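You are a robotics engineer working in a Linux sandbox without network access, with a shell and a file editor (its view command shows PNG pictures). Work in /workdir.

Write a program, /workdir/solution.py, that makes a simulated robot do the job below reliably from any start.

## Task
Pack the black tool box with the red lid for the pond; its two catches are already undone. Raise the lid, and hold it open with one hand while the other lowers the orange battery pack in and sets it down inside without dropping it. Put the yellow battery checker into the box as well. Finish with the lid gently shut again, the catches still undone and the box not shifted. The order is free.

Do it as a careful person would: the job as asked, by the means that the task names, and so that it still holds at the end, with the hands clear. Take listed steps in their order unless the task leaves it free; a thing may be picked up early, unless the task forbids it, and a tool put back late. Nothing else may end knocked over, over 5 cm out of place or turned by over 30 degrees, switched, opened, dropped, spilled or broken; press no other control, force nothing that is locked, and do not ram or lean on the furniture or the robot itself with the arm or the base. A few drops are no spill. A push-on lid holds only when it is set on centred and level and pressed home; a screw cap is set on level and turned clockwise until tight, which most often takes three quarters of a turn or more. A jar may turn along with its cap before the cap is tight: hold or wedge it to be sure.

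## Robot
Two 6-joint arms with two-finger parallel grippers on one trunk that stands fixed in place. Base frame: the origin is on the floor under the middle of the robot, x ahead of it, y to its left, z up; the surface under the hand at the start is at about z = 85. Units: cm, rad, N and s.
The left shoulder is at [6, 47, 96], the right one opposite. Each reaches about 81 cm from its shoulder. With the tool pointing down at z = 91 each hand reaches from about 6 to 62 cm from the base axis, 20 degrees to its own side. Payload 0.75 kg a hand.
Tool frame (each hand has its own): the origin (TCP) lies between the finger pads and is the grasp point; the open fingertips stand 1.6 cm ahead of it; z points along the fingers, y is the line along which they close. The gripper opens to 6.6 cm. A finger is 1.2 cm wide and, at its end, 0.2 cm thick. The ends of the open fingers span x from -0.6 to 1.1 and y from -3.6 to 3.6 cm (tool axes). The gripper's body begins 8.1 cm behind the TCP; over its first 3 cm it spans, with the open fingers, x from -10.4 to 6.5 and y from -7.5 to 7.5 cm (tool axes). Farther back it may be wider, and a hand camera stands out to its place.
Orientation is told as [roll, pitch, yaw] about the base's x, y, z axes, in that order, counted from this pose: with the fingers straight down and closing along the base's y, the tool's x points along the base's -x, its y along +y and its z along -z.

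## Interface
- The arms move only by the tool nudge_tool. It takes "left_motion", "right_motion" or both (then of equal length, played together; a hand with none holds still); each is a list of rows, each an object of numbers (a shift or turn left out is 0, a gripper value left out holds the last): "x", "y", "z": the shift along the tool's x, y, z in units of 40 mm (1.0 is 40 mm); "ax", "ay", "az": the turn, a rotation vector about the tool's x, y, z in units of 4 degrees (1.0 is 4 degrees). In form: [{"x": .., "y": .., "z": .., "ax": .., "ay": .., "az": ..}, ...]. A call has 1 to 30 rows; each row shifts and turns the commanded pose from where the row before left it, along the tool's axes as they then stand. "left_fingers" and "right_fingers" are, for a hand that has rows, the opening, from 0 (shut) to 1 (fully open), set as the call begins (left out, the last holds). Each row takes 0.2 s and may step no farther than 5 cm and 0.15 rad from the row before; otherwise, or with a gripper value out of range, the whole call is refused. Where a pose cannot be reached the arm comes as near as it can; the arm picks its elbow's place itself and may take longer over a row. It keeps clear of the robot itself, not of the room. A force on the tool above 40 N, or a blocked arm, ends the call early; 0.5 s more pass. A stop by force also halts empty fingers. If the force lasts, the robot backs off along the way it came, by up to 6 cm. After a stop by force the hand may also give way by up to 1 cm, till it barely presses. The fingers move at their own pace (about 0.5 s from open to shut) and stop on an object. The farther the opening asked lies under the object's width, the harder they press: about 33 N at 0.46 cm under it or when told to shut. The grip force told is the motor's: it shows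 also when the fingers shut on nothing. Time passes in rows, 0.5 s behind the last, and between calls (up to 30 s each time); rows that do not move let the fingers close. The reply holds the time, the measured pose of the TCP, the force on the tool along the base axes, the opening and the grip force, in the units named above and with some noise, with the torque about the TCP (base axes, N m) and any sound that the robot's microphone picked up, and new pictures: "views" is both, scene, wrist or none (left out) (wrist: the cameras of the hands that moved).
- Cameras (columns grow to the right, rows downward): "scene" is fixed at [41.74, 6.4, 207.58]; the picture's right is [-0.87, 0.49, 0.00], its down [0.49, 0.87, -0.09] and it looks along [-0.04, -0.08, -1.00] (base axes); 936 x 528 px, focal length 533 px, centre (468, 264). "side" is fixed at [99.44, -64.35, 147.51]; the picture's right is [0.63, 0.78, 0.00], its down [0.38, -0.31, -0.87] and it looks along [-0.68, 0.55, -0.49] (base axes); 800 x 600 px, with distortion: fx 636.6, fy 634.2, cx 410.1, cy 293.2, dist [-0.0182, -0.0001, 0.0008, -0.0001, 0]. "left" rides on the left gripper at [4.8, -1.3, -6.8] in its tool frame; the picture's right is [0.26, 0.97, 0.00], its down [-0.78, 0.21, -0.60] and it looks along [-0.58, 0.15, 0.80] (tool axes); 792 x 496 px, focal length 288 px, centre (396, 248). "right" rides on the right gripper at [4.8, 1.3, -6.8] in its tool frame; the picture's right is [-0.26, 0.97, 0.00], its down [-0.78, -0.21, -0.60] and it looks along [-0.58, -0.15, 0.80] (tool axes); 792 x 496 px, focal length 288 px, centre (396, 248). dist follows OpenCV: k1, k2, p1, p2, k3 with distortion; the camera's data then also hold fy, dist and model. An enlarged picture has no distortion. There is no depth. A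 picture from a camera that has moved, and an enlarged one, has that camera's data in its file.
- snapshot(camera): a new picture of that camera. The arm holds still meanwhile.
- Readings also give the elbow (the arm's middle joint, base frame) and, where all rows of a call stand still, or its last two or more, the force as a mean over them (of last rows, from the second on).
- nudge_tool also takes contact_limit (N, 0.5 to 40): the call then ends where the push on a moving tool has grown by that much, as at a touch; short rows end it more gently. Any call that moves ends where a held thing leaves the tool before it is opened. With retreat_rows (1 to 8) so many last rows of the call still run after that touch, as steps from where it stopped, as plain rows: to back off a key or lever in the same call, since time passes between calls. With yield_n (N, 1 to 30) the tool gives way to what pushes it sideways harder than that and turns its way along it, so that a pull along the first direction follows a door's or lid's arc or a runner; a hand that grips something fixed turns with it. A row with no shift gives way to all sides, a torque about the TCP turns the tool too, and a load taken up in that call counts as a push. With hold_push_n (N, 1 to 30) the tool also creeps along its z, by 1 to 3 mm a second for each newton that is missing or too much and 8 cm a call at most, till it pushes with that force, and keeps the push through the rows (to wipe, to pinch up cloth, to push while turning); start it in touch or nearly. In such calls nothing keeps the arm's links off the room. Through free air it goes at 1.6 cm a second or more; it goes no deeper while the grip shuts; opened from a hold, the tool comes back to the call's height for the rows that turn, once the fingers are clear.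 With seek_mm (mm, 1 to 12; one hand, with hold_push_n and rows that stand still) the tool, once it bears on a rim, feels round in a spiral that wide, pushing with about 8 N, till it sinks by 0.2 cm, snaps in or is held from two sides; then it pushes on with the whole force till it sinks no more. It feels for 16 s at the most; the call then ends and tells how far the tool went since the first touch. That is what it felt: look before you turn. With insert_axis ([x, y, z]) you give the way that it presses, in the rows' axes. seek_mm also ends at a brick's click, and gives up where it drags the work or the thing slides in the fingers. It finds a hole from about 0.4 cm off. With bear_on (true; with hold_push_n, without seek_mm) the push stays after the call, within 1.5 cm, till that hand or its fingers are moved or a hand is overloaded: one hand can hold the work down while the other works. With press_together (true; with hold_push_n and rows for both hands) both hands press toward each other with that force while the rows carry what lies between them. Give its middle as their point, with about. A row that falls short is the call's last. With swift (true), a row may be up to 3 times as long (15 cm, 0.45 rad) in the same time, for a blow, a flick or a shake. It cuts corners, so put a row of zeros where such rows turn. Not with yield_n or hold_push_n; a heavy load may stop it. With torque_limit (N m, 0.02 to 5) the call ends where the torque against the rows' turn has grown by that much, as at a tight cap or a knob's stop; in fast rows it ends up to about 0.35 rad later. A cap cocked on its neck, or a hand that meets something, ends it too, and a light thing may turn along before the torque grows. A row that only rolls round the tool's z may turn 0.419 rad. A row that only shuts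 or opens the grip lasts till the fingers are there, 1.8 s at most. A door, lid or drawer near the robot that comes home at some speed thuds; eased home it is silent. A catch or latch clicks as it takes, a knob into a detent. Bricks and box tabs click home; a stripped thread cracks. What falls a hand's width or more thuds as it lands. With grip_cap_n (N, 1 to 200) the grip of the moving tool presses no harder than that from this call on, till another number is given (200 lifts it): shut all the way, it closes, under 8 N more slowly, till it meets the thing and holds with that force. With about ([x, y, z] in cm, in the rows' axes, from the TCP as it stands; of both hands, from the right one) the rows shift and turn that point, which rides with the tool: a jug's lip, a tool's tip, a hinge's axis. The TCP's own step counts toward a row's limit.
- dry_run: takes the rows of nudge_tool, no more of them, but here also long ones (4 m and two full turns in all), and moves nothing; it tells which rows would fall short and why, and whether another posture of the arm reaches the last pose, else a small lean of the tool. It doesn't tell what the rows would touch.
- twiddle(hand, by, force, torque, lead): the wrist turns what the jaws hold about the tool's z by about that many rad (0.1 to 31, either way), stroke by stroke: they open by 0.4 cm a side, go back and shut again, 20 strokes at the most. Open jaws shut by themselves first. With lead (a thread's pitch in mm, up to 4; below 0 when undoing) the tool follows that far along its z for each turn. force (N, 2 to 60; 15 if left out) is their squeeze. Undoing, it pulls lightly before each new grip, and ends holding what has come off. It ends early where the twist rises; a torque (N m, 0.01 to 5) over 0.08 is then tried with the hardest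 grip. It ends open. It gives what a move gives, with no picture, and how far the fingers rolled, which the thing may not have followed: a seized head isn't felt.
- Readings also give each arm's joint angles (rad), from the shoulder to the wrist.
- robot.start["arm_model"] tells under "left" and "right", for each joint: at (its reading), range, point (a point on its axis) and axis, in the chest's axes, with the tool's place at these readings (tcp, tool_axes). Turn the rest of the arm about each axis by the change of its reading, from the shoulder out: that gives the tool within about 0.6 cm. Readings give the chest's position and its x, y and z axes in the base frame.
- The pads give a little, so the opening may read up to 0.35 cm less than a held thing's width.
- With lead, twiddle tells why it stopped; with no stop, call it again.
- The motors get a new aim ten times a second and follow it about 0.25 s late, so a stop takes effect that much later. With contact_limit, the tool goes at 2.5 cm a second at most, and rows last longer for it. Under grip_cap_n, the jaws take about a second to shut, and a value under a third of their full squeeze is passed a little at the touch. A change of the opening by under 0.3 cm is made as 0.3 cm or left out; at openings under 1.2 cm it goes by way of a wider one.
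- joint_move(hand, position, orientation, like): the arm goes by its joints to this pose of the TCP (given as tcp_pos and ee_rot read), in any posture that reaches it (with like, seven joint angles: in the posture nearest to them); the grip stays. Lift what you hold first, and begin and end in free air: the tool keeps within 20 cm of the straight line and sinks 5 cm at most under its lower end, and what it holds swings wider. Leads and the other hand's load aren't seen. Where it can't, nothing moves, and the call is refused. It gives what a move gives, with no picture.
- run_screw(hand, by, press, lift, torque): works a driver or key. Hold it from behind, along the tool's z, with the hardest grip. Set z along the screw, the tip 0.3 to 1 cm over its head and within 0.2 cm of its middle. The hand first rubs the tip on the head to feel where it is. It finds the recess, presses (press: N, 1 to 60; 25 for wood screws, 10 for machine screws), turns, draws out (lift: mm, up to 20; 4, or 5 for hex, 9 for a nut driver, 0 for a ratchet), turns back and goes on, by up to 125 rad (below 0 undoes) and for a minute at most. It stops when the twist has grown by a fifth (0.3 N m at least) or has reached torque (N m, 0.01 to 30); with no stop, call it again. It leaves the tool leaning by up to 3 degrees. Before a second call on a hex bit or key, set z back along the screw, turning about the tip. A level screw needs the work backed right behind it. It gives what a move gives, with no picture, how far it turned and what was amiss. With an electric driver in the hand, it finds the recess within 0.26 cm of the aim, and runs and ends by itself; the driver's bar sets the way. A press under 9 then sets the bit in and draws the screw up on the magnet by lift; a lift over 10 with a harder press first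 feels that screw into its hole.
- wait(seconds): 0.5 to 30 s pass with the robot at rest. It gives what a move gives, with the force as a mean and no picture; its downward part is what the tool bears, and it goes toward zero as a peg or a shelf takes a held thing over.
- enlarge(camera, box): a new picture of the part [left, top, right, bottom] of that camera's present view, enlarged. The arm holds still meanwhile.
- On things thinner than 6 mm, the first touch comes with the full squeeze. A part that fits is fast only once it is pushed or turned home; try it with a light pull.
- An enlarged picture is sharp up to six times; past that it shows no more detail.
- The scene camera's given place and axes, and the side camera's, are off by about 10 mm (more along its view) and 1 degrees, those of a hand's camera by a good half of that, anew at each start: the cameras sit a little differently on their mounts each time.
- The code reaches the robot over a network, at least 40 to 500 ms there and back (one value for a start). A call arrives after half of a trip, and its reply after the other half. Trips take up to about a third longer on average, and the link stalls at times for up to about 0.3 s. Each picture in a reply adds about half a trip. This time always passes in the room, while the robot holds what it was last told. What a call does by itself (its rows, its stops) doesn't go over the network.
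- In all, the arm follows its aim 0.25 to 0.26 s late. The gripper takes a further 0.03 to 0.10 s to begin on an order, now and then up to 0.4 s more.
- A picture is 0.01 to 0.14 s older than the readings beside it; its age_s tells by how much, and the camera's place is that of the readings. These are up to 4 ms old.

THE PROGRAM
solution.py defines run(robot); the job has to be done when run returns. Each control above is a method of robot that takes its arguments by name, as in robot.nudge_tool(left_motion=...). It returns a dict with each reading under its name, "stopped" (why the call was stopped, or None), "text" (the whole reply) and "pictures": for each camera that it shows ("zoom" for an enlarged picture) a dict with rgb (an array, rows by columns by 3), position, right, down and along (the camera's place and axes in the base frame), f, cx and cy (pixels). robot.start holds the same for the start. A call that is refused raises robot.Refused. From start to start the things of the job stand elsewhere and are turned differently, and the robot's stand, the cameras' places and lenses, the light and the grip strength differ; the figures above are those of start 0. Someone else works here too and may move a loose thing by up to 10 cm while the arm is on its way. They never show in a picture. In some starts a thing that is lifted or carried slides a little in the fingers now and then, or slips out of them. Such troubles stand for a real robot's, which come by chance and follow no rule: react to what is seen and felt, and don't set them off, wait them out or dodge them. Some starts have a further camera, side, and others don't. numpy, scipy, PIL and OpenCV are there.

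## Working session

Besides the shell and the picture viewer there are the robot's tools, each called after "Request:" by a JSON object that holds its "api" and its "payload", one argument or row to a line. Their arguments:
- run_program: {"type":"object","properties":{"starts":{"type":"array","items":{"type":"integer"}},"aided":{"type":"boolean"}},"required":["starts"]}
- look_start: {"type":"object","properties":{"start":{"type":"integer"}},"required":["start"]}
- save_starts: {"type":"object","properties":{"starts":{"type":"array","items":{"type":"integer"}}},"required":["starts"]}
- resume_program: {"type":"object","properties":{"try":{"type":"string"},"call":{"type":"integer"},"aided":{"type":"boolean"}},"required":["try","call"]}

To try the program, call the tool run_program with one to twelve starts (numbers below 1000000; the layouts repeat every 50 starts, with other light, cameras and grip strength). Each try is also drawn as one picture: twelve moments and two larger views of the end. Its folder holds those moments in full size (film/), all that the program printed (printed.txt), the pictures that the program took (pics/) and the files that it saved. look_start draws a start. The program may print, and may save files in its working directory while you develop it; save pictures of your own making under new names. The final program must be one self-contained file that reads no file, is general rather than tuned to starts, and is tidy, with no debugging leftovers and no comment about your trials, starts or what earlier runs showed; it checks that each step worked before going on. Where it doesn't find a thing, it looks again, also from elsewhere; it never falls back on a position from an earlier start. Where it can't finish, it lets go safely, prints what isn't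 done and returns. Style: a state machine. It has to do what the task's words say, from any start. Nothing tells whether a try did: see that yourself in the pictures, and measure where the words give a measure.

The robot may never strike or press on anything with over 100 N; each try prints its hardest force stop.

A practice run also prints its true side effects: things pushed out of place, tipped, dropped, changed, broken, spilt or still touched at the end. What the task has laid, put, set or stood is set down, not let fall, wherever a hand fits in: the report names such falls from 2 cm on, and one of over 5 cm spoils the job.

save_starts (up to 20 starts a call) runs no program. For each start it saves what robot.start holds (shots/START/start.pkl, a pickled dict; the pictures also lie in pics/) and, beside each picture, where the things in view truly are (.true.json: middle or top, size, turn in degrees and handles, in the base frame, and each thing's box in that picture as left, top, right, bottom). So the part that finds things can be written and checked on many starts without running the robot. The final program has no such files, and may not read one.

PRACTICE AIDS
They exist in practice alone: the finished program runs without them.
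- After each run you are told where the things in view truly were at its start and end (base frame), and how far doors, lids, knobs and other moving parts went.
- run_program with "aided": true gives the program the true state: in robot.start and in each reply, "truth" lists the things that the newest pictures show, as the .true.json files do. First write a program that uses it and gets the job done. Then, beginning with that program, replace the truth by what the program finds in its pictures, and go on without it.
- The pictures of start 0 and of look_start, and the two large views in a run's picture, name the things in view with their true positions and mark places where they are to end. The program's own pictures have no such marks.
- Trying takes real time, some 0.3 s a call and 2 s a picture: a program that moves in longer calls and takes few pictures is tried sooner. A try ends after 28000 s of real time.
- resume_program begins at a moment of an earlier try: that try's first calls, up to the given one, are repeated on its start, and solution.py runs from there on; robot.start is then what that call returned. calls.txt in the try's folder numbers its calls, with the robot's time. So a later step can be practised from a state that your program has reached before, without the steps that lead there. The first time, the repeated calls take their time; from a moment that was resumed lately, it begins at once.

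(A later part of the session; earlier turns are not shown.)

```bash
cd /workdir; ls; ls dev runs; cat dev/p1_geom.py dev/p2_shapes.py
```

```text
dev
pics
runs
shots
solution.py
start0
dev:
a.jpg
an1.py
an2.py
an3.py
an4.py
an5.py
cams.pkl
collect.py
exp1.py
exp2.py
exp_common.py
fit0.py
lib.py
m0.jpg
m16.jpg
m24.jpg
m32.jpg
m8.jpg
mont.py
p1_geom.py
p2_shapes.py
p3_vision.py
p4_belief.py
p5_arm.py
util.py
views.pkl

runs:
003_start0
004_start10
005_start0
005_start10
006_start0
007_start10
import numpy as np
import cv2
from scipy.ndimage import map_coordinates
from scipy.spatial.transform import Rotation

# ---------------------------------------------------------------- geometry (cm, rad)

BENCH_Z = 85.0


def rot(axis, angle):
    """Rotation matrices about the x (0), y (1) or z (2) axis."""
    angle = np.asarray(angle, float)
    i, j = (axis + 1) % 3, (axis + 2) % 3
    m = np.zeros(angle.shape + (3, 3))
    m[..., axis, axis] = 1
    m[..., i, i] = m[..., j, j] = np.cos(angle)
    m[..., j, i] = np.sin(angle)
    m[..., i, j] = -np.sin(angle)
    return m


def frame(r=np.eye(3), p=(0, 0, 0)):
    """4 x 4 poses from rotations and positions."""
    r, p = np.asarray(r, float), np.asarray(p, float)
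    t = np.zeros(np.broadcast_shapes(r.shape[:-2], p.shape[:-1]) + (4, 4))
    t[..., :3, :3], t[..., :3, 3], t[..., 3, 3] = r, p, 1
    return t


def shift(x=0.0, y=0.0, z=0.0):
    return frame(p=np.stack(np.broadcast_arrays(x, y, z), -1))


def inv(t):
    r = np.swapaxes(t[..., :3, :3], -1, -2)
    return frame(r, -(r @ t[..., :3, 3:])[..., 0])


def apply(t, points):
    """Points (n x 3) carried by one pose or by many."""
    return points @ np.swapaxes(t[..., :3, :3], -1, -2) + t[..., None, :3, 3]


def twist(v):
    """The pose with rotation vector v[:3] and position v[3:6]."""
    return frame(Rotation.from_rotvec(v[:3]).as_matrix(), v[3:6])


def untwist(t):
    return np.concatenate([Rotation.from_matrix(t[:3, :3]).as_rotvec(), t[:3, 3]])


def blend(a, b, s):
    """The pose a part s of the way from a to b."""
    return a @ twist(s * untwist(inv(a) @ b))


def gap(a, b):
    """Distance and angle between two poses."""
    v = untwist(inv(a) @ b)
    return np.linalg.norm(v[3:]), np.linalg.norm(v[:3])


def wrap(angle, period=2 * np.pi):
    return (angle + period / 2) % period - period / 2


def yaw_of(t):
    return np.arctan2(t[..., 1, 0], t[..., 0, 0])


def on_bench(x, y, yaw):
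    return frame(rot(2, yaw), np.stack(np.broadcast_arrays(x, y, BENCH_Z), -1))


def pointing(heading, dip, roll=0.0):
    """Tool axes with the fingers toward heading, dip under the level, closing level at roll 0."""
    return rot(2, heading) @ rot(1, np.pi / 2 + np.asarray(dip)) @ rot(2, roll)


class Kinematics:
    """One arm. Angles: waist, shoulder, elbow, forearm roll, wrist pitch, wrist roll."""

    UPPER, FORE, HAND, CRANK = 30.59, 30.0, 20.0, 0.196
    LOW = np.array([-3.0, -1.7, 0.75, -2.95, -1.75, -2.95])
    HIGH = np.array([3.0, 1.15, 2.75, 2.95, 2.1, 2.95])

    def __init__(self, start, hand):
        model = start["arm_model"][hand]
        self.shoulder = np.add(start["chest position"], model["point"][1])
        sign = np.sign(model["axis"][0][2])
        self.signs = np.array([sign, 1, 1, sign, 1, sign])

    def from_readings(self, angles):
        return np.delete(np.array(angles, float), 2) * self.signs

    def chain(self, q):
        """Elbow, wrist and tool pose at the angles q."""
        waist = rot(2, q[..., 0])
        elbow = self.shoulder + self.UPPER * (waist @ rot(1, q[..., 1] + self.CRANK))[..., 2]
        fore = waist @ rot(1, q[..., 1] + q[..., 2])
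        wrist = elbow + self.FORE * fore[..., 2]
        r = fore @ rot(2, q[..., 3]) @ rot(1, q[..., 4]) @ rot(2, q[..., 5])
        return elbow, wrist, frame(r, wrist + self.HAND * r[..., 2])

    def forward(self, q):
        return self.chain(q)[2]

    def inverse(self, t, bend=1):
        """Angles for tool poses; bend is the sign of the wrist pitch. Out of reach, the elbow is straight."""
        d = t[..., :3, 3] - self.HAND * t[..., :3, 2] - self.shoulder
        a, b = self.UPPER, self.FORE
        waist = np.arctan2(d[..., 1], d[..., 0])
        fold = np.arccos(np.clip(((d ** 2).sum(-1) - a * a - b * b) / (2 * a * b), -1, 1))
        upper = (np.arctan2(np.hypot(d[..., 0], d[..., 1]), d[..., 2])
                 - np.arctan2(b * np.sin(fold), a + b * np.cos(fold)))
        m = np.swapaxes(rot(2, waist) @ rot(1, upper + fold), -1, -2) @ t[..., :3, :3]
        return np.stack([waist, upper - self.CRANK, fold + self.CRANK,
                         np.arctan2(bend * m[..., 1, 2], bend * m[..., 0, 2]),
                         bend * np.arccos(np.clip(m[..., 2, 2], -1, 1)),
                         np.arctan2(bend * m[..., 2, 1], -bend * m[..., 2, 0])], -1)

    def slack(self, q):
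        """How far the angles are from the joints' ends and from a straight wrist."""
        ends = np.minimum(q - self.LOW, self.HIGH - q).min(-1)
        return np.minimum(ends, np.abs(q[..., 4]) - 0.3)


# ---------------------------------------------------------------- shapes
# Box frame: origin on the bench under the box's middle, x toward the catches, y along the hinge.

HALF_DEPTH, HALF_LENGTH, RIM, LID_TOP = 10.2, 20.0, 12.35, 18.15
WALL, FLOOR = 0.5, 0.5
HINGE = np.array([-10.55, 0.0, 12.4])
LIP_FRONT, LIP_UNDER, LIP_HALF = 11.75, 12.75, 3.5
BAR_HALF, BAR_TOP = 7.15, 21.25


def span(x0, x1, y0, y1, z0, z1):
    return np.array([[x0, y0, z0], [x1, y1, z1]], float)


BODY = span(-HALF_DEPTH, HALF_DEPTH, -HALF_LENGTH, HALF_LENGTH, 0, RIM)
LID = span(-HALF_DEPTH, HALF_DEPTH, -HALF_LENGTH, HALF_LENGTH, RIM + 0.05, LID_TOP)
LIP = span(HALF_DEPTH - 0.3, LIP_FRONT, -LIP_HALF, LIP_HALF, LIP_UNDER, LIP_UNDER + 0.9)
BAR = span(-0.88, 0.88, -BAR_HALF, BAR_HALF, BAR_TOP - 1.0, BAR_TOP)
POSTS = [span(-0.92, 0.92, y, y + 0.95, LID_TOP, BAR_TOP - 1.0) for y in (-7.2, 6.25)]
KEEPERS = [span(HALF_DEPTH - 0.3, 11.6, y, y + 3.4, 12.5, 13.5) for y in (-12.9, 9.5)]
CATCHES = [span(HALF_DEPTH, 16.2, y, y + 4.4, 7.0, 10.6) for y in (-13.4, 9.0)]
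WALLS = [span(-HALF_DEPTH, WALL - HALF_DEPTH, -HALF_LENGTH, HALF_LENGTH, 0, RIM),
         span(HALF_DEPTH - WALL, HALF_DEPTH, -HALF_LENGTH, HALF_LENGTH, 0, RIM),
         span(-HALF_DEPTH, HALF_DEPTH, -HALF_LENGTH, WALL - HALF_LENGTH, 0, RIM),
         span(-HALF_DEPTH, HALF_DEPTH, HALF_LENGTH - WALL, HALF_LENGTH, 0, RIM)]

FULL_OPENING = 6.6
# Balls (x, y, z, radius) that cover a finger, counted from its pad, and the rest of the hand.
FINGER = np.array([[0.2, 0.1, 1.1, 0.55], [0.2, 0.35, 0.0, 0.95], [-0.4, 0.75, -1.7, 1.0], [0.8, 0.75, -1.7, 1.0],
                   [-1.2, 1.2, -3.7, 1.3], [1.4, 1.2, -3.7, 1.3], [-1.1, 1.3, -5.7, 1.3], [1.3, 1.3, -5.7, 1.3]])
PALM = np.array([[x, y, -8.4, 1.9] for x in (-1, 1) for y in (-6, -2, 2, 6)]
                + [[5.3, 0, -7.8, 2.0], [-8.4, 0, -10.8, 3.1], [-5, 0, -12, 1.8],
                   [-1, 0, -12, 3.2], [0, 0, -16, 3.2], [0, 0, -20, 3.7]])


def lid_swing(angle):
    """What opening the lid by this angle does to points in the box frame."""
    return frame(p=HINGE) @ frame(rot(1, -np.asarray(angle, float))) @ frame(p=-HINGE)


def finger_balls(width):
    one = FINGER + [0, width / 2, 0, 0]
    return np.vstack([one, one * [1, -1, 1, 1]])


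def distance_to(points, pose, block):
    """Signed distance of points (... x n x 3) from a block that stands in the frame pose."""
    d = np.abs(apply(inv(pose), points) - block.mean(0)) - (block[1] - block[0]) / 2
    return np.linalg.norm(np.maximum(d, 0), axis=-1) + np.minimum(d.max(-1), 0)


def arm_balls(kin, q):
    """Centres and radii of balls that cover the arm's links and its hand without the fingers."""
    elbow, wrist, tool = kin.chain(q)
    s = np.linspace(0, 0.88, 8)[:, None]
    fore = elbow[..., None, :] * (1 - s) + wrist[..., None, :] * s
    s = np.linspace(0.2, 0.85, 4)[:, None]
    upper = kin.shoulder * (1 - s) + elbow[..., None, :] * s
    centres = np.concatenate([apply(tool, PALM[:, :3]), fore, upper], -2)
    return centres, np.concatenate([PALM[:, 3], [4.5, 3.5], np.full(6, 3.3), np.full(4, 4.5)])
```

```bash
cd /workdir; cat dev/p3_vision.py dev/p4_belief.py dev/p5_arm.py
```

```text
# ---------------------------------------------------------------- seeing

class View:
    """A picture with its camera; free marks the pixels that the hand's own fingers don't cover."""

    def __init__(self, picture):
        self.rgb = picture["rgb"].astype(np.float32)
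        self.f, self.centre = picture["f"], np.array([picture["cx"], picture["cy"]]) - 0.5
        u, _, v = np.linalg.svd(np.column_stack([picture["right"], picture["down"], picture["along"]]))
        self.pose = frame(u @ v, picture["position"])
        self.free = np.ones(self.rgb.shape[:2], np.uint8)

    def project(self, points):
        """Pixels of points given in the camera's frame."""
        return self.centre + self.f * points[..., :2] / np.maximum(points[..., 2:], 0.2)

    def project_edges(self, pose, points, normals):
        """Pixels of a model's edge points, the normals' directions there, and which lie before the camera."""
        seen = apply(pose, points)
        pixels = self.project(seen)
        out = self.project(apply(pose, points + 0.01 * normals)) - pixels
        return pixels, out / (np.linalg.norm(out, axis=-1, keepdims=True) + 1e-12), seen[..., 2] > 2

    def on_level(self, pixels, z, pose):
        """Where the rays through pixels meet the level z when the camera has this pose."""
        rays = np.column_stack([(np.atleast_2d(pixels) - self.centre) / self.f,
                                np.ones(np.size(pixels) // 2)]) @ pose[:3, :3].T
        return pose[:3, 3] + rays * ((z - pose[2, 3]) / np.minimum(rays[:, 2:], -1e-3))

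    def sample(self, image, pixels, order=1):
        return map_coordinates(image, [pixels[..., 1], pixels[..., 0]], order=order, cval=0)

    def outline(self, points):
        return cv2.convexHull(np.clip(self.project(points), -2e4, 2e4).round().astype(np.int32))

    def cover(self, points):
        """Mark the convex body with these corners (camera frame) as in the way."""
        cv2.fillConvexPoly(self.free, self.outline(points), 0)

    def smooth(self, sigma=0.8):
        return cv2.GaussianBlur(self.rgb, (0, 0), sigma).transpose(2, 0, 1)


def redness(view):
    r, g, b = view.smooth()
    return np.minimum(r - 2 * g + b, 1.5 * (r - b)) / (r + g + b + 90)


def corners(block):
    return np.array([[x, y, z] for x in block[:, 0] for y in block[:, 1] for z in block[:, 2]])


def ray_hits(block, eye, rays):
    """The part of each ray's length at which it enters the block, or infinity."""
    t = (block[:, None] - eye) / np.where(np.abs(rays) < 1e-9, 1e-9, rays)
    near, far = t.min(0).max(1), t.max(0).min(1)
    return np.where((near < far) & (near > 0), near, np.inf)


def block_outline(block, radius, eye, step, flat_foot=False):
    """Points on the outline of a rounded block as seen from eye, and the outward normals there."""
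    points, normals = [np.zeros((0, 3))], [np.zeros((0, 3))]
    for axis, (a, b) in enumerate([(1, 2), (0, 2), (0, 1)]):
        low, high = block[0, axis] + radius + 0.1, block[1, axis] - radius - 0.1
        along = np.linspace(low, high, max(3, int((high - low) / step)))
        for i, j in ((0, 0), (0, 1), (1, 0), (1, 1)):
            r = 0.05 if flat_foot and b == 2 and j == 0 else radius
            core, n = np.zeros(3), np.zeros(3)
            core[a], core[b] = block[i, a] + r * (1 - 2 * i), block[j, b] + r * (1 - 2 * j)
            n[a], n[b] = eye[b] - core[b], core[a] - eye[a]
            n *= np.sign(n[a] * (2 * i - 1)) / np.linalg.norm(n)
            if n[b] * (2 * j - 1) > 0:
                points.append(core + r * n + along[:, None] * np.eye(3)[axis])
                normals.append(np.tile(n, (len(along), 1)))
    return np.vstack(points), np.vstack(normals)


# Block, rounding, sampling step, whether it is red.
LID_PARTS = [(LID, 0.55, 0.8, True), (LIP, 0.2, 0.3, True), (BAR, 0.3, 0.5, False)] + [
    (post, 0.15, 0.3, False) for post in POSTS]


def lid_edges(eye):
    """Borders of the lid's red as seen from eye (lid frame): points, and normals that lead out of the red."""
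    blocks = [part[0] for part in LID_PARTS] + KEEPERS + [BODY]
    colours = np.array([part[3] for part in LID_PARTS] + [2, 2, 0])
    points, normals = [], []
    for k, (block, radius, step, red) in enumerate(LID_PARTS):
        p, n = block_outline(block, radius, eye, step, flat_foot=k == 0)
        others = [i for i in range(len(blocks)) if i != k]
        beside = np.array([ray_hits(blocks[i], eye, p + 0.25 * n - eye) for i in others])
        before = np.array([ray_hits(blocks[i], eye, p - 0.15 * n - eye) for i in others]).min(0)
        backdrop = np.where(np.isfinite(beside.min(0)), colours[others][beside.argmin(0)], 0)
        seen = (backdrop == (not red)) & (before > 1 - 0.4 / np.linalg.norm(p - eye, axis=1))
        points.append(p[seen])
        normals.append(n[seen] * (1 if red else -1))
    return np.vstack(points), np.vstack(normals)


def find_steps(view, image, pixels, directions, reach, least):
    """Along each direction, the place near the pixel where the image falls most steeply."""
    s = np.linspace(-reach, reach, 2 * int(min(2 * reach, 30)) + 1)
    track = pixels[:, None] + s[:, None] * directions[:, None]
    wide = max(1.5, s[1] - s[0]) * directions[:, None]
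    fall = view.sample(image, track - wide) - view.sample(image, track + wide)
    free = np.minimum(view.sample(view.free, track - wide, 0), view.sample(view.free, track + wide, 0))
    score = fall * free * (1 - 0.4 * (s / reach) ** 2)
    rows, k = np.arange(len(pixels)), np.clip(score.argmax(1), 1, len(s) - 2)
    left, mid, right = fall[rows, k - 1], fall[rows, k], fall[rows, k + 1]
    fine = np.clip((left - right) / np.minimum(2 * (left - 2 * mid + right), -1e-6), -0.5, 0.5)
    found = (score[rows, k] > least) & (mid >= np.maximum(left, right) - 0.1 * least)
    return s[k] + fine * (s[1] - s[0]), found, free[:, len(s) // 2] > 0


class Fit:
    """Fits a model's edges to a picture, near the pose guess (camera frame). x is the twist from
    there, with the covariance prior before and cov after; share is the part of the edges that agree."""

    def __init__(self, view, image, edges, guess, prior, x, reaches, least):
        weights = np.linalg.inv(prior)
        self.x, self.cov, self.count, self.share = np.array(x, float), prior, 0, 0.0
        for reach in reaches:
            pose = guess @ twist(self.x)
            points, normals = edges(inv(pose)[:3, 3])
            pixels, out, ahead = view.project_edges(pose, points, normals)
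            offset, found, free = find_steps(view, image, pixels, out, reach, least)
            found &= free & ahead
            if found.sum() < 8:
                self.count, self.share = 0, 0.0
                break
            slope = np.stack([((view.project(apply(guess @ twist(self.x + d), points)) - pixels) * out).sum(1)[found]
                              for d in 1e-4 * np.eye(6)], 1) / 1e-4
            offset, step = offset[found], np.zeros(6)
            noise = 0.5 + 0.12 * reach
            for scale in (4, 3, 2, 1.5, 1, 1):
                trust = (1 + ((offset - slope @ step) / (scale * noise)) ** 2) ** -1.5 / (6 * noise ** 2)
                self.cov = np.linalg.inv((slope.T * trust) @ slope + weights)
                step = self.cov @ ((slope.T * trust) @ offset - weights @ self.x)
            self.x += step
            self.count = int((np.abs(offset - slope @ step) < 2.5 * noise).sum())
            self.share = self.count / (free & ahead).sum()
        self.pose = guess @ twist(self.x)


def search(view, image, edges, guess, prior, least, tries=500):
    """The best fit, begun from the poses among many likely ones that show most contrast along the edges."""
    points, normals = edges(inv(guess)[:3, 3])
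    xs = np.random.default_rng(0).multivariate_normal(np.zeros(6), 1.5 * prior, tries, method="eigh")
    xs[0] = 0
    poses = guess @ frame(Rotation.from_rotvec(xs[:, :3]).as_matrix(), xs[:, 3:])
    pixels, out, ahead = view.project_edges(poses, points, normals)
    if not ahead[0].any():
        return Fit(view, image, edges, guess, prior, xs[0], [3], least)
    scatter = np.median(np.abs(((pixels - pixels[0]) * out[0]).sum(-1))[:, ahead[0]])
    wide = float(np.clip(0.8 * scatter, 3, 16))
    soft = cv2.GaussianBlur(image, (0, 0), wide / 2)
    fall = view.sample(soft, pixels - wide * out) - view.sample(soft, pixels + wide * out)
    free = view.sample(view.free, pixels - wide * out, 0) * view.sample(view.free, pixels + wide * out, 0)
    score = (np.tanh(fall / (3 * least)) * free * ahead).sum(1)
    reaches = [max(3.0, k * wide) for k in (1.8, 1.2, 0.8, 0.5, 0.3)] + [3.0]
    fits = [Fit(view, image, edges, guess, prior, xs[k], reaches, least) for k in [0, *np.argsort(-score)[:3]]]
    return max(fits, key=lambda f: f.count - 0.5 * f.x @ np.linalg.solve(prior, f.x))


# A finger's outline as its hand's camera sees it: two ends of each edge, and roughly its outer side.
FINGER_EDGES = [([0.8, 0.21, 1.59], [1.58, 1.64, -2.04], [1, 1, 0.6], 22),
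                ([-0.18, -0.02, 1.59], [-1.51, 0.34, -2.25], [-1, -1, 0.3], 22),
                ([0.7, -0.01, 1.65], [-0.15, -0.02, 1.61], [0, -0.3, 1], 8)]


def finger_edges(width):
    def edges(eye):
        points, normals = [], []
        for mirror in ([1, 1, 1], [1, -1, 1]):
            for a, b, side, count in FINGER_EDGES:
                p = (np.linspace(a, b, count + 1)[1:] + [0, width / 2, 0]) * mirror
                n = np.cross(p[-1] - p[0], p - eye)
                n *= (np.sign(n @ np.multiply(side, mirror)) / np.linalg.norm(n, axis=1))[:, None]
                points.append(p)
                normals.append(n)
        return np.vstack(points), np.vstack(normals)
    return edges


def finger_hulls(width, margin=0.15):
    """Corners of two convex bodies that hold the fingers."""
    levels = [(1.65 + margin, -0.3, 0.85, 0.0, 0.25), (-3.9, -2.2, 2.2, 0.3, 2.5), (-6.5, -2.2, 2.7, 0.3, 2.7)]
    one = np.array([[x, y + width / 2, z] for z, x0, x1, y0, y1 in levels
                    for x in (x0 - margin, x1 + margin) for y in (y0 - margin, y1 + margin)])
    return one, one * [1, -1, 1]


def darkness(view):
    return -np.sqrt(view.smooth().mean(0) + 10)


# ---------------------------------------------------------------- what is known, and how well

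SLOTS = {"box": [30, 30, 3], "lid": [1e-4], "pack": [30, 30, 3], "checker": [30, 30, 3],
         "scene": [0.013, 0.013, 0.013, 0.8, 0.8, 1.8]}
for _hand in ("left", "right"):
    SLOTS[_hand + " offsets"] = [0.018, 0.014, 0.014, 0.04, 0.035, 0.05]
    SLOTS[_hand + " play"] = [0.004, 0.006, 0.005, 0.007, 0.007, 0.009]
    SLOTS[_hand + " mount"] = [0.007, 0.007, 0.007, 0.35, 0.35, 0.6]


class Belief:
    """A Kalman filter over the things' places and the errors of the cameras and the joints' readings."""

    def __init__(self):
        ends = np.cumsum([len(spread) for spread in SLOTS.values()])
        self.slot = {name: slice(end - len(SLOTS[name]), end) for name, end in zip(SLOTS, ends)}
        self.x = np.zeros(ends[-1])
        self.cov = np.diag(np.concatenate(list(SLOTS.values())) ** 2)

    def __getitem__(self, name):
        return self.x[self.slot[name]]

    def restart(self, name, value, spread):
        """Forget one entry and take it to be value, give or take spread."""
        k = self.slot[name]
        self.x[k] = value
        self.cov[k, :] = self.cov[:, k] = 0
        self.cov[k, k] = np.diag(np.square(spread))

    def fade(self, name, keep):
        """Let an entry drift back toward zero; keep is the part of it that stays."""
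        k = self.slot[name]
        self.x[k] *= keep
        self.cov[k, :] *= keep[:, None]
        self.cov[:, k] *= keep
        self.cov[k, k] += np.diag((1 - keep ** 2) * np.square(SLOTS[name]))

    def place(self, name):
        """Pose of a thing's frame."""
        if name == "lid":
            return self.place("box") @ lid_swing(self["lid"][0])
        return on_bench(*self[name])

    def spread_of(self, pose_of):
        """pose_of(), its derivative by the entries, and its covariance."""
        pose, saved = pose_of(), self.x
        moved = []
        for d in 1e-5 * np.eye(len(saved)):
            self.x = saved + d
            moved.append(pose_of())
        self.x = saved
        steps = inv(pose) @ np.array(moved)
        slope = np.hstack([Rotation.from_matrix(steps[:, :3, :3]).as_rotvec(), steps[:, :3, 3]]).T / 1e-5
        return pose, slope, slope @ self.cov @ slope.T + np.diag([1e-6] * 3 + [1e-3] * 3)

    def observe(self, view, image, edges, pose_of, least, share, count=25):
        """Fit a model whose pose in the camera's frame is pose_of(); learn from the fit if it is good."""
        guess, slope, prior = self.spread_of(pose_of)
        fit = search(view, image, edges, guess, prior, least)
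        fit.good = fit.share >= share and fit.count >= count and fit.x @ np.linalg.solve(prior, fit.x) < 40
        if fit.good:
            gain = self.cov @ slope.T @ np.linalg.inv(prior)
            self.x = self.x + gain @ fit.x
            self.x = self.x + gain @ untwist(inv(pose_of()) @ fit.pose)
            self.cov = self.cov - gain @ (prior - fit.cov) @ gain.T
        return fit


# ---------------------------------------------------------------- moving

class Trouble(Exception):
    """A step didn't work."""


def read_pose(reply, hand):
    roll, pitch, yaw = reply[hand + "_ee_rot"]
    return frame(rot(2, yaw) @ rot(1, pitch) @ rot(0, roll) @ np.diag([-1.0, 1, -1]), reply[hand + "_tcp_pos"])


class Arm:
    """One arm, steered in true angles: its readings plus the errors that the belief holds."""

    def __init__(self, robot, belief, hand):
        self.robot, self.belief, self.hand = robot, belief, hand
        self.kin = Kinematics(robot.start, hand)
        self.side = np.sign(self.kin.shoulder[1])
        self.readings = self.kin.from_readings(robot.start[hand + "_joint angles"])
        self.take(robot.start)
        self.command = read_pose(robot.start, hand)
        self.mount = inv(self.command) @ View(robot.start["pictures"][hand]).pose
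        self.lead = np.zeros(6)
        self.home = self.readings.copy()

    def take(self, reply):
        before, self.readings = self.readings, self.kin.from_readings(reply[self.hand + "_joint angles"])
        self.width, self.force = reply[self.hand + "_width"], np.array(reply[self.hand + "_wrist_force"])
        self.belief.fade(self.hand + " play", np.full(6, np.exp(-np.abs(self.readings - before).max() / 0.8)))

    def error(self):
        return self.belief[self.hand + " offsets"] + self.belief[self.hand + " play"]

    @property
    def q(self):
        return self.readings + self.error()

    @property
    def pose(self):
        return self.kin.forward(self.q)

    @property
    def bend(self):
        return np.sign(self.readings[4])

    def eye(self):
        """The camera's pose in the tool's frame."""
        return self.mount @ twist(self.belief[self.hand + " mount"])

    def camera(self, view):
        """The true pose of the camera when it took this picture."""
        return self.kin.forward(view.readings + self.error()) @ self.eye()

    def look(self, picture=None):
        view = View(picture or self.robot.snapshot(camera=self.hand)["pictures"][self.hand])
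        view.readings = self.kin.inverse(view.pose @ inv(self.mount), self.bend)
        view.camera = lambda: self.camera(view)
        for hull in finger_hulls(self.width):
            view.cover(apply(inv(self.eye()), hull))
        return view

    def send(self, poses, step, pause=0, fingers=None, **options):
        """Command the poses in rows of at most step cm; gives the reason if the arm was stopped."""
        rows, ends, last = [], [], self.command
        for pose in poses:
            length, turn = gap(last, pose)
            count, first = max(1, int(np.ceil(max(length / step, turn / min(0.13, 0.06 * step))))), last
            for k in range(1, count + 1):
                end = blend(first, pose, k / count)
                v = untwist(inv(last) @ end)
                rows.append(dict(zip(("ax", "ay", "az", "x", "y", "z"),
                                     map(float, np.concatenate([np.degrees(v[:3]), v[3:]]) / 4))))
                ends.append(last := end)
        rows, ends = rows + [{}] * pause, ends + [last] * pause
        if fingers is not None:
            options[self.hand + "_fingers"] = float(np.clip(fingers / FULL_OPENING, 0, 1))
        for k in range(0, len(rows), 30):
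            reply = self.robot.nudge_tool(**{self.hand + "_motion": rows[k:k + 30]}, **options)
            self.reply = reply
            self.take(reply)
            self.command = ends[min(k + 30, len(ends)) - 1]
            length, turn = gap(self.command, read_pose(reply, self.hand))
            if reply["stopped"] or length > 4 or turn > 0.15:
                self.command, self.lead = read_pose(reply, self.hand), np.zeros(6)
                return reply["stopped"] or "fell short"
        return None

    def follow(self, path, step=3.0, **options):
        """Go along true angles."""
        return self.send(self.kin.forward(np.asarray(path) - self.error() + self.lead), step, **options)

    def settle(self, q, within=0.15, tries=5):
        """Take up the joints' lag until the tool stands at the true angles q."""
        for _ in range(tries):
            length, turn = gap(self.pose, self.kin.forward(q))
            if length < within and turn < 0.02:
                break
            self.lead = np.clip(self.lead + q - self.q, -0.06, 0.06)
            stop = self.follow([q], pause=1)
            if stop:
                return stop
        return None

    def grip(self, opening, cap=200):
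        self.send([], 1, pause=4, fingers=opening, grip_cap_n=cap)
```

```bash
cd /workdir; cat dev/util.py dev/lib.py dev/mont.py dev/exp_common.py dev/exp1.py dev/an5.py
```

```text
import pickle, json, glob, numpy as np
def load(s):
    return pickle.load(open(f'/workdir/shots/{s}/start.pkl','rb'))
def truth(s):
    T={}
    for f in glob.glob(f'/workdir/shots/{s}/pics/*.true.json'):
        for t in json.load(open(f))['things']:
            T.setdefault(t['name'],t)
    return T
import os,pickle,glob
for f in sorted(glob.glob('/workdir/dev/p[0-9]_*.py')): exec(compile(open(f).read(),f,'exec'))
from util import *
from mont import mont
np.set_printoptions(suppress=True,precision=2,linewidth=170)
def tool_pose(r,h):
    a=r[h+'_ee_rot']; return frame(rot(2,a[2])@rot(1,a[1])@rot(0,a[0])@np.diag([-1.,1,-1]), r[h+'_tcp_pos'])
def true_box(T):
    L=T['tool box lid']; piv=np.array(L['pivot']); hd=np.array(L['handles'][0])
    a=np.arctan2(hd[1]-piv[1],hd[0]-piv[0]); m=(piv+hd)/2
    return on_bench(m[0]-.28*np.cos(a),m[1]-.28*np.sin(a),a)
def draw(view,pose,edges,im=None,col=(0,255,0)):
    if im is None:
        im=view.rgb[:,:,::-1].astype(np.uint8).copy(); im[view.free==0,0]=120
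    P,N=edges(inv(pose)[:3,3])
    for u in view.project(apply(pose,P)):
        if abs(u).max()<5000: cv2.circle(im,(int(u[0]*16),int(u[1]*16)),14,col,-1,cv2.LINE_AA,4)
    return im
import sys,cv2,numpy as np
def mont(ims,cols,w,out='/workdir/dev/a.jpg'):
    ims=[cv2.imread(i) if isinstance(i,str) else i for i in ims]
    ims=[cv2.resize(i,(w,int(i.shape[0]*w/i.shape[1])),interpolation=cv2.INTER_AREA) for i in ims]
    rows=[]
    for k in range(0,len(ims),cols):
        r=ims[k:k+cols]; h=max(i.shape[0] for i in r)
        c=np.zeros((h,w*cols,3),np.uint8)
        for j,i in enumerate(r): c[:i.shape[0],j*w:(j+1)*w]=i
        rows.append(c)
    cv2.imwrite(out,np.vstack(rows),[1,88])
if __name__=='__main__':
    mont(sys.argv[3:],int(sys.argv[1]),int(sys.argv[2]))
import pickle
np.set_printoptions(suppress=True,precision=2,linewidth=170)
LOG=open('log.txt','w')
def log(*a): print(*a,file=LOG,flush=True)
def true_box(truth):
    L=[t for t in truth if t['name']=='tool box lid'][0]; piv=np.array(L['pivot']); hd=np.array(L['handles'][0])
    a=np.arctan2(hd[1]-piv[1],hd[0]-piv[0]); m=(piv+hd)/2
    return np.array([m[0]-.28*np.cos(a),m[1]-.28*np.sin(a),a])
def tr(r):
    T={t['name']:t for t in r['truth']}
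    return (T.get('tool box lid',{}).get('now'),T.get('tool box',{}).get('centre'),T.get('tool box',{}).get('yaw'))
def clear(arm,qs,B):
    K=arm.kin; c,r=arm_balls(K,qs); f=finger_balls(6.6); c=np.concatenate([c,apply(K.forward(qs),f[:,:3])],-2); r=np.r_[r,f[:,3]]
    d=np.minimum(distance_to(c,B,span(-11,16,-20,20,0,21.5)),c[...,2]-96)-r
    d[...,22:26]=10
    return d.min(-1)
def jmove(arm,g,B,m=2):
    rng=np.random.default_rng(0); q=arm.q
    for k in range(300):
        via=(q+g)/2+(k>0)*rng.normal(size=6)*.4
        seg=lambda a,b:np.linspace(a,b,int(abs(a-b).max()/.1)+2)[1:]
        path=np.vstack([seg(q,via),seg(via,g)])
        if clear(arm,path,B).min()>m and arm.kin.slack(path).min()>-.1: break
    else: raise Trouble('no path')
    arm.lead[:]=0
    s=arm.follow(path,pause=1)
    if s: log('STOP',s)
def see_box(arm,bel):
    v=arm.look(); f=bel.observe(v,redness(v),lid_edges,lambda:inv(v.camera())@bel.place('lid'),.03,.4)
    log('see',arm.hand,f.good,f.count,round(f.share,2),np.degrees(f.x[:3]),f.x[3:],'off',np.degrees(arm.error()),'box',bel['box'])
    return f
def setup(robot):
    bel=Belief(); arms={h:Arm(robot,bel,h) for h in('left','right')}
    bel.restart('box',true_box(robot.start['truth']),[.05,.05,.003])
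    for h,a in arms.items():
        v=View(robot.start['pictures'][h]); f=bel.observe(v,darkness(v),finger_edges(6.6),lambda:inv(a.eye()),.5,.6)
        log('fingers',h,f.good,round(f.share,2),bel[h+' mount'])
    return bel,arms
def calibrate(arm,bel,n=3):
    K=arm.kin; B=bel.place('box'); rng=np.random.default_rng(0)
    Q=rng.uniform(K.LOW,K.HIGH,(200000,6)); Q[:,0]=rng.uniform(-1.5,.3,len(Q))*arm.side; Q=Q[(Q[:,4]>.5)&(abs(Q[:,3])<1.2)&(abs(Q[:,5])<2.5)]
    c=apply(inv(K.forward(Q)@arm.mount),apply(B,np.array([[0,0,17.]])))[:,0]; u=c[:,:2]/c[:,2:]*288
    Q=Q[(c[:,2]>20)&(c[:,2]<40)&(abs(u[:,0])<100)&(u[:,1]>-170)&(u[:,1]<-110)]; Q=Q[clear(arm,Q,B)>5]
    for k in range(n):
        jmove(arm,Q[k],B); see_box(arm,bel)
def line(arm,goal,step=1.):
    a=arm.kin.forward(arm.goal) if hasattr(arm,'goal') and arm.goal is not None else arm.pose
    d,t=gap(a,goal); n=int(max(d/step,t/.08))+1
    return arm.kin.inverse(np.array([blend(a,goal,k/n) for k in range(1,n+1)]),arm.bend)
def run(robot):
    bel,arms=setup(robot); arm=arms['right']; K=arm.kin
    calibrate(arm,bel); B=bel.place('box')
    best=None
    for tau in np.radians(np.arange(-50,51,10)):
        for fl in (0,np.pi):
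            G=frame(pointing(np.pi/2,np.pi/2-tau,fl),[0,-3*np.sign(tau),20.6])
            Q=K.inverse(B@lid_swing(np.radians(np.arange(0,101,10)))@G)
            sl=K.slack(Q).min()-(abs(np.diff(Q,axis=0)).max()>.6)
            log(round(np.degrees(tau)),fl,sl.round(2))
            if best is None or sl>best[0]: best=(sl,G)
    G=best[1]; pre=B@G@shift(z=-6)
    jmove(arm,K.inverse(pre),B,1); arm.settle(K.inverse(pre)); see_box(arm,bel); B=bel.place('box')
    arm.follow(line(arm,B@G),1); arm.settle(K.inverse(B@G)); log('at',gap(arm.pose,B@G),np.degrees(arm.lead)); see_box(arm,bel);B=bel.place('box')
    arm.settle(K.inverse(B@G)); log('at',untwist(inv(B@G)@arm.pose))
    arm.grip(0); log('width',arm.width,tr(arm.reply),arm.force)
    def to(a0,a1):
        angs=np.radians(np.linspace(a0,a1,int(abs(a1-a0)/2.5)+1)[1:])
        s=arm.follow(K.inverse(B@lid_swing(angs)@G),1.5)
        p=apply(inv(B),arm.pose[None,:3,3])[0]-HINGE; p0=G[:3,3]-HINGE
        log(a1,s,tr(arm.reply),'ang',np.degrees(np.arctan2(p[2],p[0])-np.arctan2(p0[2],p0[0])).round(1),'dr',(np.hypot(p[0],p[2])-np.hypot(p0[0],p0[2])).round(2),'dy',(p-p0)[1].round(2),'F',B[:3,:3].T@arm.force,arm.width)
    for a in range(0,100,10): to(a,a+10)
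    robot.enlarge(camera='side',box=[250,130,650,500]); robot.enlarge(camera='scene',box=[300,120,620,380])
    for a in range(100,10,-10): to(a,a-10)
    arm.grip(6.6); log('released',tr(arm.reply),arm.reply['text'][-200:])
    r=robot.wait(seconds=2); log(tr(r))
from lib import *
import sys,time
def shell(p,z0,z1,plate):
    d=np.abs(p[...,:2])-[HALF_DEPTH,HALF_LENGTH]
    ring=np.linalg.norm(np.maximum(d,0),axis=-1)+np.minimum(d.max(-1),0)
    side=np.abs(ring+WALL/2)-WALL/2; up=np.abs(p[...,2]-(z0+z1)/2)-(z1-z0)/2
    f=lambda a,b:np.hypot(np.maximum(a,0),np.maximum(b,0))+np.minimum(np.maximum(a,b),0)
    r=f(side,up)
    return r if plate is None else np.minimum(r,f(ring,np.abs(p[...,2]-plate)-.25))
def blk(p,b):
    d=np.abs(p-b.mean(0))-(b[1]-b[0])/2
    return np.linalg.norm(np.maximum(d,0),axis=-1)+np.minimum(d.max(-1),0)
def boxdist(c,B,th):
    p=apply(inv(B),c); p[...,1]=abs(p[...,1]); l=apply(inv(lid_swing(th)),p)
    return np.minimum.reduce([shell(p,0,RIM,None),blk(p,CATCHES[1]),shell(l,12.4,LID_TOP,LID_TOP-.25),blk(l,span(9.9,11.75,-13,13,12.5,13.7)),blk(l,span(-1,1,-8,7.2,18,21.3))])
def cem(score,lo,hi,n=1500,its=12,seed=0,modes=4):
    rng=np.random.default_rng(seed); lo=np.array(lo,float);hi=np.array(hi,float)
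    X=rng.uniform(lo,hi,(n,len(lo))); s=score(X); o=np.argsort(-s)[:30]; X,s=X[o],s[o]
    for it in range(its):
        sg=.15*.8**it
        C=np.clip(X[:,None]+sg*(hi-lo)*rng.normal(size=(len(X),240//len(X),len(lo)))*(rng.random((len(X),240//len(X),len(lo)))<.5),lo,hi)
        sc=score(C.reshape(-1,len(lo))).reshape(len(X),-1); k=sc.argmax(1); b=sc.max(1)>s
        X[b]=C[np.arange(len(X)),k][b]; s[b]=sc.max(1)[b]
        o=np.argsort(-s)[:max(2,int(len(X)*.75))]; X,s=X[o],s[o]
    return X[0],s[0]
def place(K,B,th,size):
    held=np.array([[x,y,z] for x in(-size[0]/2,size[0]/2) for y in(-size[1]/2,size[1]/2) for z in(0,size[2])]); gz=max(size[2]-1.5,2.2)
    fb=finger_balls(size[1]+1.5)
    def sc(X):
        x,y,hd,tilt,dx1,dy1,dh1,dt1,dx2,dy2,dh2,dt2=X.T[:,:,None]
        s=np.array([0,3,6,9,12,15,18.])[None]; a=np.minimum(s/8,1); b=np.maximum(s-8,0)/10
        T=B@frame(pointing(hd+a*dh1+b*dh2,np.pi/2-tilt-a*dt1-b*dt2),np.stack([x+a*dx1+b*dx2,y+a*dy1+b*dy2,.5+gz+s*.8+0*x],-1))
        H=apply(T@inv(frame(pointing(0*hd,np.pi/2-tilt),[0,0,gz])),held)
        q=K.inverse(T); c,r=arm_balls(K,q); c=np.concatenate([c,apply(T,fb[:,:3]),H],-2); r=np.r_[r,fb[:,3],np.zeros(8)]
        d=(boxdist(c,B,th)-r).min(-1).min(-1)
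        return np.minimum(np.minimum(d,10*K.slack(q).min(-1)+1.5),1.5+10*(.8-abs(np.diff(q,axis=1)).max((1,2))))
    return cem(sc,[-7,-16,-3.2,-.7,-6,-6,-.5,-.4,-10,-10,-.5,-.4],[7,16,3.2,.7,6,6,.5,.4,10,10,.5,.4],its=14)
def maxlip(K,B,side):
    best=0
    for g in np.radians([-45,-30,0,30,45]):
        for roll in(90,-90):
            for bend in (1,-1):
                G=frame(pointing(np.pi+g,0,np.radians(roll)),[10.7,2*np.sign(g),13.1])@shift(z=-1.6)
                th=np.arange(0,101,2.5); q=K.inverse(B@lid_swing(np.radians(th))@G,bend); ok=np.cumprod(K.slack(q)>0).sum()
                best=max(best,th[ok-1] if ok else 0)
    return best
def maxbar(K,B,sig):
    best=0
    for tau in np.radians(np.arange(-60,61,10)):
      for sg in np.radians(sig):
        for roll in(0,180):
            for bend in (1,-1):
                G=frame(rot(1,sg)@pointing(np.pi/2,np.pi/2-tau,np.radians(roll)),[0,-4*np.sign(tau),20.6])
                th=np.arange(0,101,2.5); q=K.inverse(B@lid_swing(np.radians(th))@G,bend); ok=np.cumprod(K.slack(q)>0).sum()
                best=max(best,th[ok-1] if ok else 0)
    return best
if __name__=='__main__':
  for s in [10,5,7,18,21,28,30,0,8,37,34,9,17,13,25]:
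    st=load(s);B=true_box(truth(s)); o=f'{s} {B[:2,3]} {np.degrees(yaw_of(B)):.0f}'
    for h,size in(('left',(8.4,5.2,3)),('right',(5.8,2.8,5.1))):
        K=Kinematics(st,h)
        o+=f' | {h} lip {maxlip(K,B,0):.0f} bar {maxbar(K,B,[0]):.0f}/{maxbar(K,B,[-25,25]):.0f} place '+' '.join('%.1f'%place(K,B,np.radians(t),size)[1] for t in(45,55,65,80,100))
    print(o,flush=True)
```

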